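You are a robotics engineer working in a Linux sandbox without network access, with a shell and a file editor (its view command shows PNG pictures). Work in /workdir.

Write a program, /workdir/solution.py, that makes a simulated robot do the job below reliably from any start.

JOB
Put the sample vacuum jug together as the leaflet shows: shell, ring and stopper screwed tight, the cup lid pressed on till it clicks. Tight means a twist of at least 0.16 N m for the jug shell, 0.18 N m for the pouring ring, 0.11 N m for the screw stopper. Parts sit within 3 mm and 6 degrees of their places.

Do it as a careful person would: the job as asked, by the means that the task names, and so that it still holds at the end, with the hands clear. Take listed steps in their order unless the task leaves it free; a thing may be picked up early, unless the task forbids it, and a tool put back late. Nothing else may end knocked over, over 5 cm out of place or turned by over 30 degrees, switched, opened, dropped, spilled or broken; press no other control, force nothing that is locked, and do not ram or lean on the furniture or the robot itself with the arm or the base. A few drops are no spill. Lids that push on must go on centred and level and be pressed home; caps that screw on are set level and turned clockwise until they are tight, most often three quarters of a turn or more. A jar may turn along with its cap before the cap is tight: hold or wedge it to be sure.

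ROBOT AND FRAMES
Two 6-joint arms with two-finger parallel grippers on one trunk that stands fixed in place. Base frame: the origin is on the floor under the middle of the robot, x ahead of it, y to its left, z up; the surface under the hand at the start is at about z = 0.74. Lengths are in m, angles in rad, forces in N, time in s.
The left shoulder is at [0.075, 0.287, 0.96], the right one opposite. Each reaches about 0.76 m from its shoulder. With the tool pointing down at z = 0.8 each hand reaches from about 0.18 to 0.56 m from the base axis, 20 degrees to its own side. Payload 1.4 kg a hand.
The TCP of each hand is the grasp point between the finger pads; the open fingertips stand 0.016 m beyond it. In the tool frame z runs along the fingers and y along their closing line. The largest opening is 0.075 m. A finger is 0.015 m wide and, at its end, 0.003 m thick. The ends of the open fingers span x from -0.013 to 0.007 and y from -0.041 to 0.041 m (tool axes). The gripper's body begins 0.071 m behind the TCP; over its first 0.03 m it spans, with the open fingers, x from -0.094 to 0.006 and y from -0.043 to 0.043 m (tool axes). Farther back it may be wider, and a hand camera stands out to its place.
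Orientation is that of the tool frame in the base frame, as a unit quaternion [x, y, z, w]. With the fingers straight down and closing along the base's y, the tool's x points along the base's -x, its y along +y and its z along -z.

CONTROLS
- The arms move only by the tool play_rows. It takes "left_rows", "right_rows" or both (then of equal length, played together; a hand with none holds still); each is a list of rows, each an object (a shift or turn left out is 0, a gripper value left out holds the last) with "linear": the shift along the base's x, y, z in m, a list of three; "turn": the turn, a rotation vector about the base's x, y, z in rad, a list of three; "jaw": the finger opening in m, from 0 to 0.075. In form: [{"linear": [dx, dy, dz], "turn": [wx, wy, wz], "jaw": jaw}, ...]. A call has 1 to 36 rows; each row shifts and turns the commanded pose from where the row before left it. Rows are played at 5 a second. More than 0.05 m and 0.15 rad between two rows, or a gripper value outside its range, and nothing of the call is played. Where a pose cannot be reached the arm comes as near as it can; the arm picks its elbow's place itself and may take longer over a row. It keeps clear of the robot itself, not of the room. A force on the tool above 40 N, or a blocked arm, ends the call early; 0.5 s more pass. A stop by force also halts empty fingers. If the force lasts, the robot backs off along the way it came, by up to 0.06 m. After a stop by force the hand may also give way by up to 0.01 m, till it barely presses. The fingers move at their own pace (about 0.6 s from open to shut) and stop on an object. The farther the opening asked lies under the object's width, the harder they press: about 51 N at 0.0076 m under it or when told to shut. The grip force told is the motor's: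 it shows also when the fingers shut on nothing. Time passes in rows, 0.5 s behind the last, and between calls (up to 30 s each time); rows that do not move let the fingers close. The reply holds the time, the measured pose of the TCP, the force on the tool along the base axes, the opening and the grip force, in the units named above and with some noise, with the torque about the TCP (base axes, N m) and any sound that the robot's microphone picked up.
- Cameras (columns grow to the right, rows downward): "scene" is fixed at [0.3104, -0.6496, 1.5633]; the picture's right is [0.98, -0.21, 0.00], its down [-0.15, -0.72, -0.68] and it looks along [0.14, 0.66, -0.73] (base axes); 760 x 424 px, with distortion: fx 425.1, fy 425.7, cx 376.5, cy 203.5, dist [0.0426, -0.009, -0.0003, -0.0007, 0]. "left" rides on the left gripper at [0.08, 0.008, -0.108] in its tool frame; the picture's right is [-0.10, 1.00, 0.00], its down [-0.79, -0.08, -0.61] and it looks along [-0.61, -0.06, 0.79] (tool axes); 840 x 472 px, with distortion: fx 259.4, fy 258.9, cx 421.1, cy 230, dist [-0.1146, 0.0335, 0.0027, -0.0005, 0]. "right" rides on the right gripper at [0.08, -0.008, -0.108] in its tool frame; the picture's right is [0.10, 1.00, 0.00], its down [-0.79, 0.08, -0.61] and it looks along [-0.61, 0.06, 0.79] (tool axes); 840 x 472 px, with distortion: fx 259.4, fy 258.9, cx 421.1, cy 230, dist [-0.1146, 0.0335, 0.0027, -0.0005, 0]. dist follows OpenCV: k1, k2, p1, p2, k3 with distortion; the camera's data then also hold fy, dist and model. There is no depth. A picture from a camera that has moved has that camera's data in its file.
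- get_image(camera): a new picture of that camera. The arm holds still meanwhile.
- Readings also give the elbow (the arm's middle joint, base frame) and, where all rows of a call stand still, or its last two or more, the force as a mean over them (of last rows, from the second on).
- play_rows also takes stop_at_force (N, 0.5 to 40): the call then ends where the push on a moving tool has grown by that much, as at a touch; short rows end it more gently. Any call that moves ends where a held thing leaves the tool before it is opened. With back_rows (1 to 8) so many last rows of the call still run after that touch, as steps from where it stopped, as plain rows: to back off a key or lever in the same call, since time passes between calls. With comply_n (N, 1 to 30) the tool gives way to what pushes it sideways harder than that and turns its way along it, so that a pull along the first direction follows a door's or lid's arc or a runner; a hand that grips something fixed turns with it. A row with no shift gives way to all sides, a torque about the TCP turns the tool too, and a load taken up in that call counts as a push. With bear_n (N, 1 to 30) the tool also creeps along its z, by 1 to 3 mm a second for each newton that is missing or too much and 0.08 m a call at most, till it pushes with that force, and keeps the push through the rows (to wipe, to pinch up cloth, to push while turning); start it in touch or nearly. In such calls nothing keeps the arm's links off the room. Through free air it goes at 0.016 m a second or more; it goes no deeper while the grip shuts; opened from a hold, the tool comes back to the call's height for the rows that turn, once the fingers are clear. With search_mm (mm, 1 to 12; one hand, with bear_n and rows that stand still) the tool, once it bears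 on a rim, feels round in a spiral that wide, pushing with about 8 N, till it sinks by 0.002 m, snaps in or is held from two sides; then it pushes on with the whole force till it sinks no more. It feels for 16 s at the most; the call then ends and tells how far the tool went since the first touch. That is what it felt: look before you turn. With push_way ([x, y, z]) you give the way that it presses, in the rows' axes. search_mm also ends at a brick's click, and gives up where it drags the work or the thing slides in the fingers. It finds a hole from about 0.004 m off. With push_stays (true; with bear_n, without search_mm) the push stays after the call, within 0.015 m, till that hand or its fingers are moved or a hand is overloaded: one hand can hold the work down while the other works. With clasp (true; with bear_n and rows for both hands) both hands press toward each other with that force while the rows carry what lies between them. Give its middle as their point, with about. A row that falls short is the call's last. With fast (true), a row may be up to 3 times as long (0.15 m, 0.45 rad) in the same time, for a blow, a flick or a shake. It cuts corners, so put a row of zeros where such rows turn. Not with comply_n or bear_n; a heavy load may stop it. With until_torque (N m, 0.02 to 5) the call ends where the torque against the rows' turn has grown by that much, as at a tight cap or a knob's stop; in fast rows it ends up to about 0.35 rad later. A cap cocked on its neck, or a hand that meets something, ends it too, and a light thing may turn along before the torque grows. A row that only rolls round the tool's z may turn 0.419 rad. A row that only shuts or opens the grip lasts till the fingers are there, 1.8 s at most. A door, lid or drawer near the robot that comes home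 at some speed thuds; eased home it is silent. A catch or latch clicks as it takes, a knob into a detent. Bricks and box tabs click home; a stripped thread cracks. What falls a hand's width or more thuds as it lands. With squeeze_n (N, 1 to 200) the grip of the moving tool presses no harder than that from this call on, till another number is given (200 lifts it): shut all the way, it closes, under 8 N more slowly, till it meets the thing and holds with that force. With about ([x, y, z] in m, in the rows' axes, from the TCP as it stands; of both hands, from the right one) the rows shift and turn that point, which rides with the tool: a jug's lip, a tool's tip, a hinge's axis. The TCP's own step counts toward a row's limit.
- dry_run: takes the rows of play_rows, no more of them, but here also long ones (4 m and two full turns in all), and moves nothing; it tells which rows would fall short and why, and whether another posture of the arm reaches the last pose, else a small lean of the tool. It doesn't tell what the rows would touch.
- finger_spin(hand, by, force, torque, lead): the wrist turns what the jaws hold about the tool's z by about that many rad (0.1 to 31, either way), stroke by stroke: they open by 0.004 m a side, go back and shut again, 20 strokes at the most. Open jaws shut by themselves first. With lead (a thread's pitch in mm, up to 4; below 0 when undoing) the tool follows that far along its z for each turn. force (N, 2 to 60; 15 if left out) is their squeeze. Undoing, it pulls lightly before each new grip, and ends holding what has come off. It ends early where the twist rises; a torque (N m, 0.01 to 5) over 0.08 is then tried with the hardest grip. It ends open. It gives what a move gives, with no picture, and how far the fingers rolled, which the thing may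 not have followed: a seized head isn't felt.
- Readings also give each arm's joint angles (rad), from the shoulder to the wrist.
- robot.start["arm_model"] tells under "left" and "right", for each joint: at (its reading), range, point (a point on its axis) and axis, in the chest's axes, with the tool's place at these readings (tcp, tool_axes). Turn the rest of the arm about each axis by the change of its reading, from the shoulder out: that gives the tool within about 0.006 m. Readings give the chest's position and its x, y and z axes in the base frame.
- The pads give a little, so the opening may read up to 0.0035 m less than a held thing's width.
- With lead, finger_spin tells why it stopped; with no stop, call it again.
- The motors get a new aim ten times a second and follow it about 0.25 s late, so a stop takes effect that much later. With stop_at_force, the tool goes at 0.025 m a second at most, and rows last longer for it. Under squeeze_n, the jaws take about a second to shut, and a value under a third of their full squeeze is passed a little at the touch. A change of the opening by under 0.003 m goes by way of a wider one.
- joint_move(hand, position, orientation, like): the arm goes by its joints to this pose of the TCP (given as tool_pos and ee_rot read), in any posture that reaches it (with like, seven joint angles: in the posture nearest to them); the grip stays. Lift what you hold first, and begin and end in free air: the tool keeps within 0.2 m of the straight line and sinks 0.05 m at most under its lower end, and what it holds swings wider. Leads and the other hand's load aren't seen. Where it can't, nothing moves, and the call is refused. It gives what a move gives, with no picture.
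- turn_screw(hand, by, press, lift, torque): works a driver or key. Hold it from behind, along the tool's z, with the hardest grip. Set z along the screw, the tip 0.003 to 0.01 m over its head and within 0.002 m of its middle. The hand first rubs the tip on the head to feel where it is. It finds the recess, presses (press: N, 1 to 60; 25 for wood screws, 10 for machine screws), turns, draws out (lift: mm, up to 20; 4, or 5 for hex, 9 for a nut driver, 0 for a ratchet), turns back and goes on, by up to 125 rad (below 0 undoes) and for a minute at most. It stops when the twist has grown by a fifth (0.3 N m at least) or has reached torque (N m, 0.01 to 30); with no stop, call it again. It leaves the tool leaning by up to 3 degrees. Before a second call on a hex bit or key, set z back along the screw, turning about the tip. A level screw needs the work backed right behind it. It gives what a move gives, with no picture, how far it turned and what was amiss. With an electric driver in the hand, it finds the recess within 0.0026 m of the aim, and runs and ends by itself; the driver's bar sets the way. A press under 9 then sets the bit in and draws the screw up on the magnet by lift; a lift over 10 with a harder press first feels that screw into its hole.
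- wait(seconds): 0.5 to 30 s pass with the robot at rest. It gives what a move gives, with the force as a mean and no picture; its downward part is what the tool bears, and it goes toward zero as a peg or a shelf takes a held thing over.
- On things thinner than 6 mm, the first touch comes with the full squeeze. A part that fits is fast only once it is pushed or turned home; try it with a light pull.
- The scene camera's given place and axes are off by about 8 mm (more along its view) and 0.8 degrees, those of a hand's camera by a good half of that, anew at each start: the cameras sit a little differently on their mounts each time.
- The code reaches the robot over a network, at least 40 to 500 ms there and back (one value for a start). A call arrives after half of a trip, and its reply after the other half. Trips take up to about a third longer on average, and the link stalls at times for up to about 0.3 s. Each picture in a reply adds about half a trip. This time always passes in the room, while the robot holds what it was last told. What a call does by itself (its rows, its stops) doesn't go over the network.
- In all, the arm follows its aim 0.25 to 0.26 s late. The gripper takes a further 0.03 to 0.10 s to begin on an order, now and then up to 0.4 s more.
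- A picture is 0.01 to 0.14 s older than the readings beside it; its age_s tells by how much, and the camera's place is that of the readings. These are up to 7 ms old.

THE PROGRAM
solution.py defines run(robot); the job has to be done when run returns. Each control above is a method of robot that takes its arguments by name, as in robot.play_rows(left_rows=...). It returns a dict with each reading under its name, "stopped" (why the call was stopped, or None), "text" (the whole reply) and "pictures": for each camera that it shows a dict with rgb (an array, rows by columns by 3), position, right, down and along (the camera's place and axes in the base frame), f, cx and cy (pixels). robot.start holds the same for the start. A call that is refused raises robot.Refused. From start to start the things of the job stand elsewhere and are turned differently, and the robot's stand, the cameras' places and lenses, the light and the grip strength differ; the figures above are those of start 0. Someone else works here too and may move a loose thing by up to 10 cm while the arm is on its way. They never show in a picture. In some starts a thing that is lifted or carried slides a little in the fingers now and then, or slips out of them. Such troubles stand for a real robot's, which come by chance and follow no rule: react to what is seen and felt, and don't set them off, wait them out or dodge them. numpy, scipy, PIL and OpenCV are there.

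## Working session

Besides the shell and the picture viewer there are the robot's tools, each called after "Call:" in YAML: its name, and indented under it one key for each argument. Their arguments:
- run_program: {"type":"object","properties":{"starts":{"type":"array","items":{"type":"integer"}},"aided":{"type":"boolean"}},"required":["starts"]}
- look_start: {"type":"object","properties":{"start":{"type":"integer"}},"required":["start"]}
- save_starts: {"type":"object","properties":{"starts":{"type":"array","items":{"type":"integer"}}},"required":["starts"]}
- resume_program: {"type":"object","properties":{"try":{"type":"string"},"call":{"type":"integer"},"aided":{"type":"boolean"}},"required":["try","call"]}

Start 0 reads:
clock: 0.0
left_tool_pos: [0.2556, 0.0955, 1.0187]
left_ee_rot: [0.0, 1.0, -0.003, 0.0]
left_contact_force: [0.1, 1.0, -0.3]
left_moment: [-0.02, -0.02, 0.0]
left_width: 0.075
left_grasp_force: 0.1
left_joint angles: [0.703, 0.171, 0.0, 1.485, 1.48, 1.566, 0.703]
left_elbow: [0.1089, 0.258, 1.22]
right_tool_pos: [0.2602, -0.468, 0.9687]
right_ee_rot: [-0.001, 1.0, -0.007, 0.0]
right_contact_force: [-0.2, 0.0, -0.6]
right_moment: [0.02, -0.02, 0.01]
right_width: 0.075
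right_grasp_force: 0.0
right_joint angles: [-0.595, 0.086, 0.0, 1.78, 1.267, 1.581, -0.599]
right_elbow: [0.0949, -0.3241, 1.223]
chest position: [0.0001, 0.0003, 0.9601]
chest axes: [[1.0, 0.0, 0.0], [0.0, 1.0, 0.0], [0.0, 0.0, 1.0]]
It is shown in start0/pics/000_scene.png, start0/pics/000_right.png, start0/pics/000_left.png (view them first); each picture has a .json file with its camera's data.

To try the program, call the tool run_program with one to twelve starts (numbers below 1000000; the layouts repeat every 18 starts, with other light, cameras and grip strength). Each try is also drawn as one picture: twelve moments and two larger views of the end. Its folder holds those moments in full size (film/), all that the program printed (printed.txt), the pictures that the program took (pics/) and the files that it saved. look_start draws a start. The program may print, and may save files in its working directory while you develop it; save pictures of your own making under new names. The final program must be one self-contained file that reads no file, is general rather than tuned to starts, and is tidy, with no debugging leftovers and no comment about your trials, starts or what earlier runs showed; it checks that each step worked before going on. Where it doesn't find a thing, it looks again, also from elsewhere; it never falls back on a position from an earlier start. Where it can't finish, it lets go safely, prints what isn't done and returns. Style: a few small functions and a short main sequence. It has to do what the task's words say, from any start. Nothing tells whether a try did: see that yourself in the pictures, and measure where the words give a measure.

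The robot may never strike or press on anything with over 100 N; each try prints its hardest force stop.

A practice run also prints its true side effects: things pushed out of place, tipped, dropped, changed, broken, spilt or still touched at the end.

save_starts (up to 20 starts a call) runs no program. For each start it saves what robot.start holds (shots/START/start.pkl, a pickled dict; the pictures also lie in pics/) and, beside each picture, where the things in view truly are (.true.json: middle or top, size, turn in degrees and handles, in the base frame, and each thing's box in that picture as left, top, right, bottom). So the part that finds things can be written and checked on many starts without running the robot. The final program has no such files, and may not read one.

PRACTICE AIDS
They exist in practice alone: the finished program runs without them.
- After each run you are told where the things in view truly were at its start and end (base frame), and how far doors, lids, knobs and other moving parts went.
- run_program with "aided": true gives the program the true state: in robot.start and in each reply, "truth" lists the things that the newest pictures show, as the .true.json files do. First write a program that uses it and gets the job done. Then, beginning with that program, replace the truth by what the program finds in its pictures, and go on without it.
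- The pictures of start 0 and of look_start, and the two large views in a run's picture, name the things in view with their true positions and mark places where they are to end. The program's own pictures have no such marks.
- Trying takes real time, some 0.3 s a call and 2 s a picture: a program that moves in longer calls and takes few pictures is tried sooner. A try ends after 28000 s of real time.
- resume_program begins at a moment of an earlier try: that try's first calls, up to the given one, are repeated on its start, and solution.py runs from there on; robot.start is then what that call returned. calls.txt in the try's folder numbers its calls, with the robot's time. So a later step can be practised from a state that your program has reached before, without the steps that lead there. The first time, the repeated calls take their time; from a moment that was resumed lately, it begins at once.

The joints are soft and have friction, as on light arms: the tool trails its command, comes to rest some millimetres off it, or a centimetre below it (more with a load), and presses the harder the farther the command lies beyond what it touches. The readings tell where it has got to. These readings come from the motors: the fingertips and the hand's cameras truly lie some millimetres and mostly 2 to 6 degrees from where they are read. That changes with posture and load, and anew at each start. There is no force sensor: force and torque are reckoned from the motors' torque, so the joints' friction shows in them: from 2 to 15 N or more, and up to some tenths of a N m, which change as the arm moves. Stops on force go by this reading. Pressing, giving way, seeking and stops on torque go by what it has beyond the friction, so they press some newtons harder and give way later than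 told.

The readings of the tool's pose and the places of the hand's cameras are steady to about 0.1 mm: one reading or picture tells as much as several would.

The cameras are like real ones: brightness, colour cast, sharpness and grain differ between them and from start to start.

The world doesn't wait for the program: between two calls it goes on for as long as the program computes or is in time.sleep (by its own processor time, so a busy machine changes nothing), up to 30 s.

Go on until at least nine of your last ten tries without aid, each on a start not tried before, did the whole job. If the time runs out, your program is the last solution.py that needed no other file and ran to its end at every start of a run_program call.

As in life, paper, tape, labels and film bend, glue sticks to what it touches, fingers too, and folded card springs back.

```bash
cd /workdir; ls -laR . | head -50; for f in start0/pics/*.json; do echo $f; cat $f; echo; done; nproc; free -g; python3 -V; python3 -c "import cv2, numpy, scipy; print(cv2.__version__, numpy.__version__, scipy.__version__)"
```

```text
.:
total 16
drwxr-xr-x  4 agent agent 4096 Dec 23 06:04 .
drwxr-xr-x 22 root  root  4096 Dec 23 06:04 ..
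drwxr-xr-x  2 agent agent 4096 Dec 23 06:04 pics
drwxr-xr-x  3 agent agent 4096 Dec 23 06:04 start0

./pics:
total 8
drwxr-xr-x 2 agent agent 4096 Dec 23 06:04 .
drwxr-xr-x 4 agent agent 4096 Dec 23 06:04 ..

./start0:
total 12
drwxr-xr-x 3 agent agent 4096 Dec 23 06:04 .
drwxr-xr-x 4 agent agent 4096 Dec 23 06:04 ..
drwxr-xr-x 2 agent agent 4096 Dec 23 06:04 pics

./start0/pics:
total 1456
drwxr-xr-x 2 agent agent   4096 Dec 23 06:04 .
drwxr-xr-x 3 agent agent   4096 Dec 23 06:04 ..
-rw-r--r-- 1 agent agent    277 Jan  1  1970 000_left.json
-rw-r--r-- 1 agent agent 535906 Jan  1  1970 000_left.png
-rw-r--r-- 1 agent agent    278 Jan  1  1970 000_right.json
-rw-r--r-- 1 agent agent 489544 Jan  1  1970 000_right.png
-rw-r--r-- 1 agent agent    277 Jan  1  1970 000_scene.json
-rw-r--r-- 1 agent agent 441677 Jan  1  1970 000_scene.png
start0/pics/000_left.json
{"position": [0.1758, 0.1042, 1.1263], "right": [0.097, 0.9953, -0.0079], "down": [0.7875, -0.0719, 0.612], "along": [0.6086, -0.0656, -0.7908], "f": 259.4, "cx": 421.1, "cy": 230.0, "fy": 258.9, "dist": [-0.1146, 0.0335, 0.0027, -0.0005, 0], "model": "radial", "age_s": 0.016}
start0/pics/000_right.json
{"position": [0.1804, -0.4738, 1.0762], "right": [-0.1006, 0.9948, -0.0144], "down": [0.7867, 0.0884, 0.611], "along": [0.6091, 0.0501, -0.7915], "f": 259.4, "cx": 421.1, "cy": 230.0, "fy": 258.9, "dist": [-0.1146, 0.0335, 0.0027, -0.0005, 0], "model": "radial", "age_s": 0.042}
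start0/pics/000_scene.json
{"position": [0.3104, -0.6496, 1.5633], "right": [0.9779, -0.2092, 0.0], "down": [-0.1536, -0.7181, -0.6787], "along": [0.142, 0.6637, -0.7344], "f": 425.1, "cx": 376.5, "cy": 203.5, "fy": 425.7, "dist": [0.0426, -0.009, -0.0003, -0.0007, 0], "model": "radial", "age_s": 0.058}
2
               total        used        free      shared  buff/cache   available
Mem:               3           0           3           0           0           3
Swap:              0           0           0
Python 3.13.15
4.12.0 2.3.5 1.16.1
```

View /workdir/start0/pics/000_scene.png

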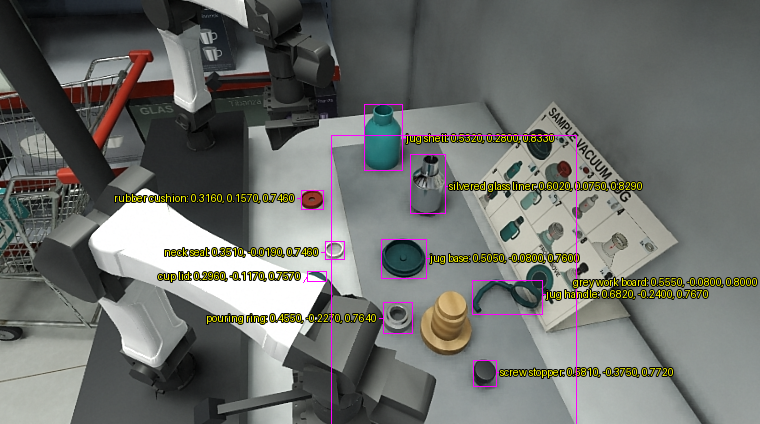

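View /workdir/start0/pics/000_right.png

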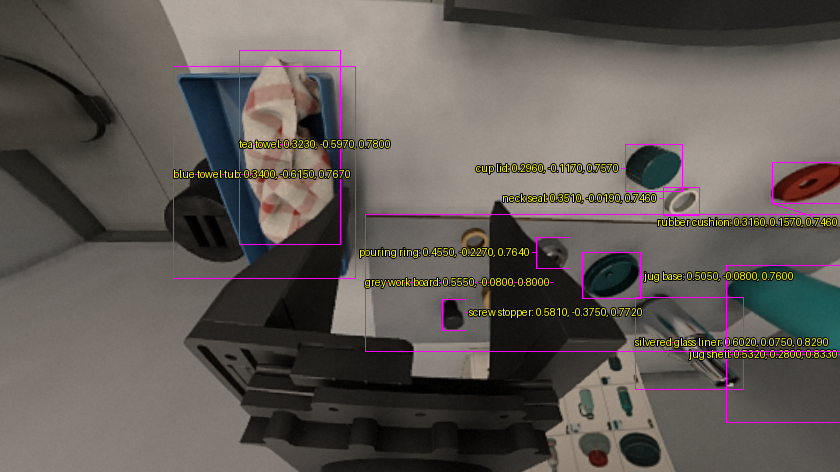

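View /workdir/start0/pics/000_left.png

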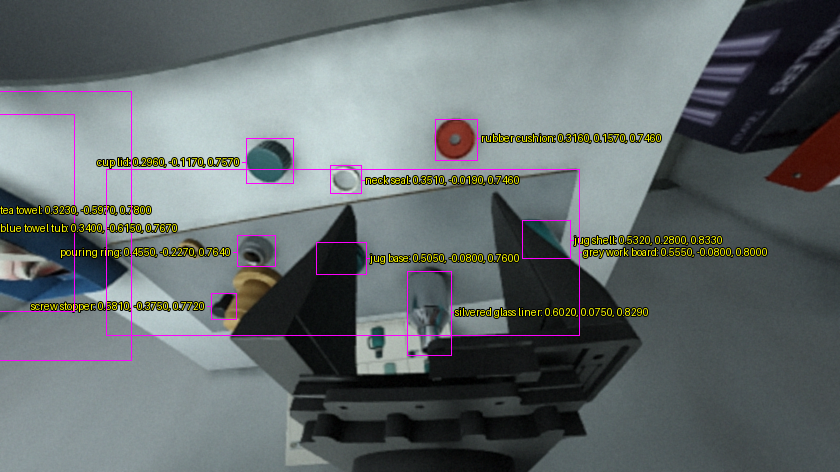

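Call:
save_starts:
  starts: [0,1,2,3,4,5,6,7,8,9,10,11,12,13,14,15,16,17]

```text
shots/0: start.pkl, pics/000_scene.true.json, pics/000_right.true.json, pics/000_left.true.json
shots/1: start.pkl, pics/000_scene.true.json, pics/000_right.true.json, pics/000_left.true.json
shots/2: start.pkl, pics/000_scene.true.json, pics/000_right.true.json, pics/000_left.true.json
shots/3: start.pkl, pics/000_scene.true.json, pics/000_right.true.json, pics/000_left.true.json
shots/4: start.pkl, pics/000_scene.true.json, pics/000_right.true.json, pics/000_left.true.json
shots/5: start.pkl, pics/000_scene.true.json, pics/000_right.true.json, pics/000_left.true.json
shots/6: start.pkl, pics/000_scene.true.json, pics/000_right.true.json, pics/000_left.true.json
shots/7: start.pkl, pics/000_scene.true.json, pics/000_right.true.json, pics/000_left.true.json
shots/8: start.pkl, pics/000_scene.true.json, pics/000_right.true.json, pics/000_left.true.json
shots/9: start.pkl, pics/000_scene.true.json, pics/000_right.true.json, pics/000_left.true.json
shots/10: start.pkl, pics/000_scene.true.json, pics/000_right.true.json, pics/000_left.true.json
shots/11: start.pkl, pics/000_scene.true.json, pics/000_right.true.json, pics/000_left.true.json
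shots/12: start.pkl, pics/000_scene.true.json, pics/000_right.true.json, pics/000_left.true.json
shots/13: start.pkl, pics/000_scene.true.json, pics/000_right.true.json, pics/000_left.true.json
shots/14: start.pkl, pics/000_scene.true.json, pics/000_right.true.json, pics/000_left.true.json
shots/15: start.pkl, pics/000_scene.true.json, pics/000_right.true.json, pics/000_left.true.json
shots/16: start.pkl, pics/000_scene.true.json, pics/000_right.true.json, pics/000_left.true.json
shots/17: start.pkl, pics/000_scene.true.json, pics/000_right.true.json, pics/000_left.true.json
```

```bash
cd /workdir; ls -R shots/0; cat shots/0/pics/000_scene.true.json; echo; python3 -c "
import pickle
s=pickle.load(open('shots/0/start.pkl','rb'))
for k,v in s.items():
    if k=='pictures':
        for c,p in v.items(): print(c,{a:(b if a!='rgb' else b.shape) for a,b in p.items()})
    else: print(k,repr(v))
"
```

```text
shots/0:
pics
start.pkl

shots/0/pics:
000_left.json
000_left.png
000_left.true.json
000_right.json
000_right.png
000_right.true.json
000_scene.json
000_scene.png
000_scene.true.json
{"time_s": 0.0, "things": [{"name": "rubber cushion", "centre": [0.316, 0.157, 0.746], "size": [0.058, 0.058, 0.013], "yaw": 92.0, "tilt": 0, "foot_top_z": [0.74, 0.753], "box": [301, 190, 323, 209]}, {"name": "silvered glass liner", "centre": [0.602, 0.075, 0.829], "size": [0.08, 0.08, 0.16], "yaw": 104.0, "tilt": 0, "foot_top_z": [0.749, 0.909], "box": [410, 154, 445, 213]}, {"name": "neck seal", "centre": [0.351, -0.019, 0.746], "size": [0.045, 0.045, 0.012], "yaw": 163.0, "tilt": 0, "foot_top_z": [0.74, 0.752], "box": [325, 241, 344, 259]}, {"name": "jug handle", "centre": [0.682, -0.24, 0.767], "size": [0.118, 0.062, 0.105], "yaw": 129.0, "tilt": 92, "foot_top_z": [0.722, 0.813], "box":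 [472, 280, 542, 314]}, {"name": "jug shell", "centre": [0.532, 0.28, 0.833], "size": [0.101, 0.101, 0.168], "yaw": 169.0, "tilt": 0, "foot_top_z": [0.749, 0.917], "box": [364, 104, 402, 170]}, {"name": "pouring ring", "centre": [0.455, -0.227, 0.764], "size": [0.059, 0.059, 0.03], "yaw": 115.0, "tilt": 0, "foot_top_z": [0.749, 0.779], "box": [383, 302, 412, 333]}, {"name": "screw stopper", "centre": [0.581, -0.375, 0.772], "size": [0.038, 0.038, 0.046], "yaw": -136.0, "tilt": 0, "foot_top_z": [0.749, 0.795], "box": [473, 360, 496, 386]}, {"name": "cup lid", "centre": [0.296, -0.117, 0.757], "size": [0.054, 0.054, 0.034], "yaw": 98.0, "tilt": 0, "foot_top_z": [0.74, 0.774], "box": [307, 271, 326, 281]}, {"name": "tea towel", "centre": [0.323, -0.597, 0.78], "corners": [[0.403, -0.567, 0.745], [0.201, -0.562, 0.789], [0.193, -0.585, 0.797], [0.442, -0.625, 0.756]], "top_z": 0.832, "own_corners": [[0.295, -0.564, 0.745], [0.418, -0.642, 0.745], [0.387, -0.558, 0.745], [0.222, -0.571, 0.745]], "lies_open": 0.17}, {"name": "blue towel tub", "centre": [0.34, -0.615, 0.767], "size": [0.14, 0.26, 0.055], "yaw": -90.0, "tilt": 0, "foot_top_z": [0.74, 0.795]}, {"name": "jug base", "centre": [0.505, -0.08, 0.76], "size": [0.102, 0.102, 0.022], "yaw": -90.0, "tilt": 0, "foot_top_z": [0.749, 0.771], "box": [381, 239, 426, 278]}, {"name": "grey work board", "centre": [0.555, -0.08, 0.8], "size": [0.88, 0.32, 0.12], "yaw": -90.0, "tilt": 0, "foot_top_z": [0.74, 0.86], "box": [331, 135, 576, 427]}]}
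stopped None
text 'clock: 0.0\nleft_tool_pos: [0.2556, 0.0955, 1.0187]\nleft_ee_rot: [0.0, 1.0, -0.003, 0.0]\nleft_contact_force: [0.1, 1.0, -0.3]\nleft_moment: [-0.02, -0.02, 0.0]\nleft_width: 0.075\nleft_grasp_force: 0.1\nleft_joint angles: [0.703, 0.171, 0.0, 1.485, 1.48, 1.566, 0.703]\nleft_elbow: [0.1089, 0.258, 1.22]\nright_tool_pos: [0.2602, -0.468, 0.9687]\nright_ee_rot: [-0.001, 1.0, -0.007, 0.0]\nright_contact_force: [-0.2, 0.0, -0.6]\nright_moment: [0.02, -0.02, 0.01]\nright_width: 0.075\nright_grasp_force: 0.0\nright_joint angles: [-0.595, 0.086, 0.0, 1.78, 1.267, 1.581, -0.599]\nright_elbow: [0.0949, -0.3241, 1.223]\nchest position: [0.0001, 0.0003, 0.9601]\nchest axes: [[1.0, 0.0, 0.0], [0.0, 1.0, 0.0], [0.0, 0.0, 1.0]]'
clock 0.0
left_tool_pos [0.2556, 0.0955, 1.0187]
left_ee_rot [0.0, 1.0, -0.003, 0.0]
left_contact_force [0.1, 1.0, -0.3]
left_moment [-0.02, -0.02, 0.0]
left_width 0.075
left_grasp_force 0.1
left_joint angles [0.703, 0.171, 0.0, 1.485, 1.48, 1.566, 0.703]
left_elbow [0.1089, 0.258, 1.22]
right_tool_pos [0.2602, -0.468, 0.9687]
right_ee_rot [-0.001, 1.0, -0.007, 0.0]
right_contact_force [-0.2, 0.0, -0.6]
right_moment [0.02, -0.02, 0.01]
right_width 0.075
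right_grasp_force 0.0
right_joint angles [-0.595, 0.086, 0.0, 1.78, 1.267, 1.581, -0.599]
right_elbow [0.0949, -0.3241, 1.223]
chest position [0.0001, 0.0003, 0.9601]
chest axes [[1.0, 0.0, 0.0], [0.0, 1.0, 0.0], [0.0, 0.0, 1.0]]
scene {'position': array([ 0.3104, -0.6496,  1.5633]), 'right': array([ 0.9779, -0.2092,  0.    ]), 'down': array([-0.1536, -0.7181, -0.6787]), 'along': array([ 0.142 ,  0.6637, -0.7344]), 'f': 425.1, 'cx': 376.5, 'cy': 203.5, 'fy': 425.7, 'dist': array([ 0.0426, -0.009 , -0.0003, -0.0007,  0.    ]), 'model': 'radial', 'age_s': 0.058, 'rgb': (424, 760, 3)}
right {'position': array([ 0.1804, -0.4738,  1.0762]), 'right': array([-0.1006,  0.9948, -0.0144]), 'down': array([0.7867, 0.0884, 0.611 ]), 'along': array([ 0.6091,  0.0501, -0.7915]), 'f': 259.4, 'cx': 421.1, 'cy': 230.0, 'fy': 258.9, 'dist': array([-0.1146,  0.0335,  0.0027, -0.0005,  0.    ]), 'model': 'radial', 'age_s': 0.042, 'rgb': (472, 840, 3)}
left {'position': array([0.1758, 0.1042, 1.1263]), 'right': array([ 0.097 ,  0.9953, -0.0079]), 'down': array([ 0.7875, -0.0719,  0.612 ]), 'along': array([ 0.6086, -0.0656, -0.7908]), 'f': 259.4, 'cx': 421.1, 'cy': 230.0, 'fy': 258.9, 'dist': array([-0.1146,  0.0335,  0.0027, -0.0005,  0.    ]), 'model': 'radial', 'age_s': 0.016, 'rgb': (472, 840, 3)}
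arm_model {'left': {'at': [0.70407, 0.17052, 0.0, 1.48615, 1.48074, 1.56539, 0.70389], 'range': [[-2.58309, 3.01942], [-1.53589, 2.05949], [0.0, 0.0], [0.03491, 3.05433], [-1.53589, 1.53589], [0.03491, 3.10669], [-2.05949, 2.05949]], 'point': [[0.06, 0.3, -0.0409], [0.0752, 0.287, 0.0], [0.0752, 0.287, 0.0], [0.1094, 0.258, 0.2602], [0.2994, 0.0967, 0.2989], [0.3297, 0.0709, 0.2251], [0.2996, 0.0963, 0.1896]], 'axis': [[0.0, 0.0, -1.0], [0.6473, 0.7622, 0.0], [0.0, 0.0, 0.0], [0.6473, 0.7622, 0.0], [0.6473, 0.7622, 0.0], [0.7622, -0.6473, 0.0041], [0.0004, 0.0068, 1.0]], 'slides': [False, False, False, False, False, False, False], 'tcp': [0.2556, 0.0954, 0.0587], 'tool_axes': [[-1.0, 0.0001, 0.0004], [0.0001, 1.0, -0.0068], [-0.0004, -0.0068, -1.0]]}, 'right': {'at': [-0.59551, 0.08587, 0.0, 1.78024, 1.26746, 1.58127, -0.59812], 'range': [[-2.58309, 3.01942], [-1.53589, 2.05949], [0.0, 0.0], [0.03491, 3.05433], [-1.53589, 1.53589], [0.03491, 3.10669], [-2.05949, 2.05949]], 'point': [[0.06, -0.3, -0.0409], [0.0766, -0.3112, 0.0], [0.0766, -0.3112, 0.0], [0.0953, -0.3239, 0.263], [0.3038, -0.4652, 0.2491], [0.337, -0.4877, 0.1754], [0.3043, -0.466, 0.1398]], 'axis': [[0.0, 0.0, 1.0], [0.561, 0.8278, 0.0], [0.0, 0.0, 0.0], [0.561, 0.8278, 0.0], [0.561, 0.8278, 0.0], [-0.8278, 0.561, -0.008], [0.0007, -0.0132, -0.9999]], 'slides': [False, False, False, False, False, False, False], 'tcp': [0.2604, -0.4679, 0.0088], 'tool_axes': [[-1.0, -0.0025, -0.0007], [-0.0025, 0.9999, -0.0132], [0.0007, -0.0132, -0.9999]]}}
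```

```bash
cd /workdir; mkdir -p v; python3 -c "
import pickle,cv2,numpy as np
ims=[]
for i in range(18):
    s=pickle.load(open(f'shots/{i}/start.pkl','rb'))
    im=s['pictures']['scene']['rgb'][:,:,::-1].copy()
    cv2.putText(im,str(i),(10,30),0,1,(0,255,255),2)
    ims.append(im); print(i,im.shape, s['pictures']['left']['rgb'].shape,s['pictures']['scene']['position'],s['pictures']['scene']['along'],s['pictures']['scene']['f'],s['pictures']['left']['f'],s['left_tool_pos'],s['right_tool_pos'],s['chest position'])
for k in range(3):
    cv2.imwrite(f'v/sc{k}.png',np.vstack([np.hstack(ims[k*6+j*2:k*6+j*2+2]) for j in range(3)]))
im=ims[0]
cv2.imwrite('v/z.png',cv2.resize(im[80:424,280:700],None,fx=3.5,fy=3.5,interpolation=cv2.INTER_CUBIC))
"
```

```text
0 (424, 760, 3) (472, 840, 3) [ 0.3104 -0.6496  1.5633] [ 0.142   0.6637 -0.7344] 425.1 259.4 [0.2556, 0.0955, 1.0187] [0.2602, -0.468, 0.9687] [0.0001, 0.0003, 0.9601]
1 (424, 760, 3) (472, 840, 3) [ 0.3171 -0.6905  1.3572] [ 0.1502  0.802  -0.5782] 399.2 259.4 [0.3237, 0.2718, 0.9697] [0.2656, -0.0614, 0.9693] [-0.0001, -0.0, 0.9601]
2 (424, 760, 3) (472, 840, 3) [ 0.188  -0.0533  1.8293] [ 0.1976  0.0426 -0.9794] 423.2 259.4 [0.312, 0.1164, 0.9698] [0.271, -0.454, 0.9684] [-0.0, -0.0002, 0.9601]
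3 (424, 760, 3) (472, 840, 3) [ 0.1915 -1.0599  1.6126] [ 0.1192  0.7928 -0.5977] 580.2 259.4 [0.3308, 0.2094, 0.9685] [0.2688, -0.0504, 1.0022] [-0.0002, -0.0001, 0.96]
4 (424, 760, 3) (472, 840, 3) [-0.0734 -0.8408  1.8313] [ 0.3218  0.5552 -0.7669] 580.2 259.4 [0.2796, 0.1824, 1.0038] [0.2772, -0.44, 0.9674] [0.0, -0.0001, 0.9601]
5 (424, 760, 3) (472, 840, 3) [ 0.0727 -0.492   2.0354] [ 0.28    0.4606 -0.8423] 479.2 259.4 [0.2863, 0.4204, 0.9699] [0.316, -0.3486, 0.9648] [-0.0, -0.0001, 0.9599]
6 (424, 760, 3) (472, 840, 3) [0.162  0.7001 1.3802] [ 0.3336 -0.7245 -0.6031] 488.9 259.4 [0.2588, 0.0861, 1.0221] [0.2418, -0.4899, 0.9688] [0.0002, 0.0, 0.9599]
7 (424, 760, 3) (472, 840, 3) [ 0.2445 -0.4554  1.4305] [ 0.2617  0.7434 -0.6155] 425.6 259.4 [0.287, 0.4415, 1.0309] [0.2703, 0.04, 0.968] [0.0001, 0.0002, 0.9601]
8 (424, 760, 3) (472, 840, 3) [-0.066  -0.5854  1.9626] [ 0.3942  0.4318 -0.8113] 543.1 259.4 [0.3068, 0.1332, 1.0044] [0.2709, -0.4478, 0.968] [0.0, 0.0001, 0.9601]
9 (424, 760, 3) (472, 840, 3) [0.011  0.8409 1.4985] [ 0.4546 -0.605  -0.6537] 580.2 259.4 [0.323, 0.3884, 1.0081] [0.3167, -0.3483, 0.967] [-0.0, -0.0001, 0.96]
10 (424, 760, 3) (472, 840, 3) [-0.0157  0.664   1.9275] [ 0.3335 -0.4876 -0.8069] 580.2 259.4 [0.3328, 0.208, 0.9688] [0.2815, -0.4322, 0.9672] [-0.0002, -0.0001, 0.9598]
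11 (424, 760, 3) (472, 840, 3) [ 0.0882 -0.3849  1.6823] [ 0.2892  0.527  -0.7991] 349.8 259.4 [0.3041, 0.4529, 0.9695] [0.3156, -0.3485, 0.9642] [0.0002, 0.0, 0.9601]
12 (424, 760, 3) (472, 840, 3) [ 0.1038 -0.2499  2.1937] [ 0.2248  0.1832 -0.957 ] 550.3 259.4 [0.3015, 0.1418, 0.9705] [0.3052, -0.133, 0.9694] [0.0, 0.0001, 0.9602]
13 (424, 760, 3) (472, 840, 3) [0.1543 0.6745 1.4844] [ 0.332  -0.6607 -0.6732] 532.7 259.4 [0.3084, 0.1245, 0.9701] [0.3013, -0.1446, 0.9969] [-0.0001, -0.0002, 0.96]
14 (424, 760, 3) (472, 840, 3) [ 0.0722 -1.0007  1.622 ] [ 0.2852  0.7628 -0.5803] 580.2 259.4 [0.3076, 0.1305, 1.0057] [0.3067, -0.1344, 0.9992] [0.0, -0.0001, 0.9601]
15 (424, 760, 3) (472, 840, 3) [ 0.1826 -0.8448  1.3643] [ 0.2234  0.7969 -0.5614] 426.4 259.4 [0.3057, 0.1347, 0.9701] [0.3128, -0.115, 0.9697] [0.0001, -0.0, 0.9598]
16 (424, 760, 3) (472, 840, 3) [ 0.0274 -0.3083  1.6291] [ 0.4625  0.4593 -0.7584] 498.9 259.4 [0.3167, 0.2843, 0.9696] [0.3055, -0.3005, 0.9687] [0.0, -0.0002, 0.96]
17 (424, 760, 3) (472, 840, 3) [ 0.2405 -0.5529  1.5415] [ 0.2623  0.6213 -0.7384] 367.7 259.4 [0.3308, 0.2152, 0.9691] [0.2662, -0.0675, 1.0141] [-0.0001, -0.0001, 0.9602]
```

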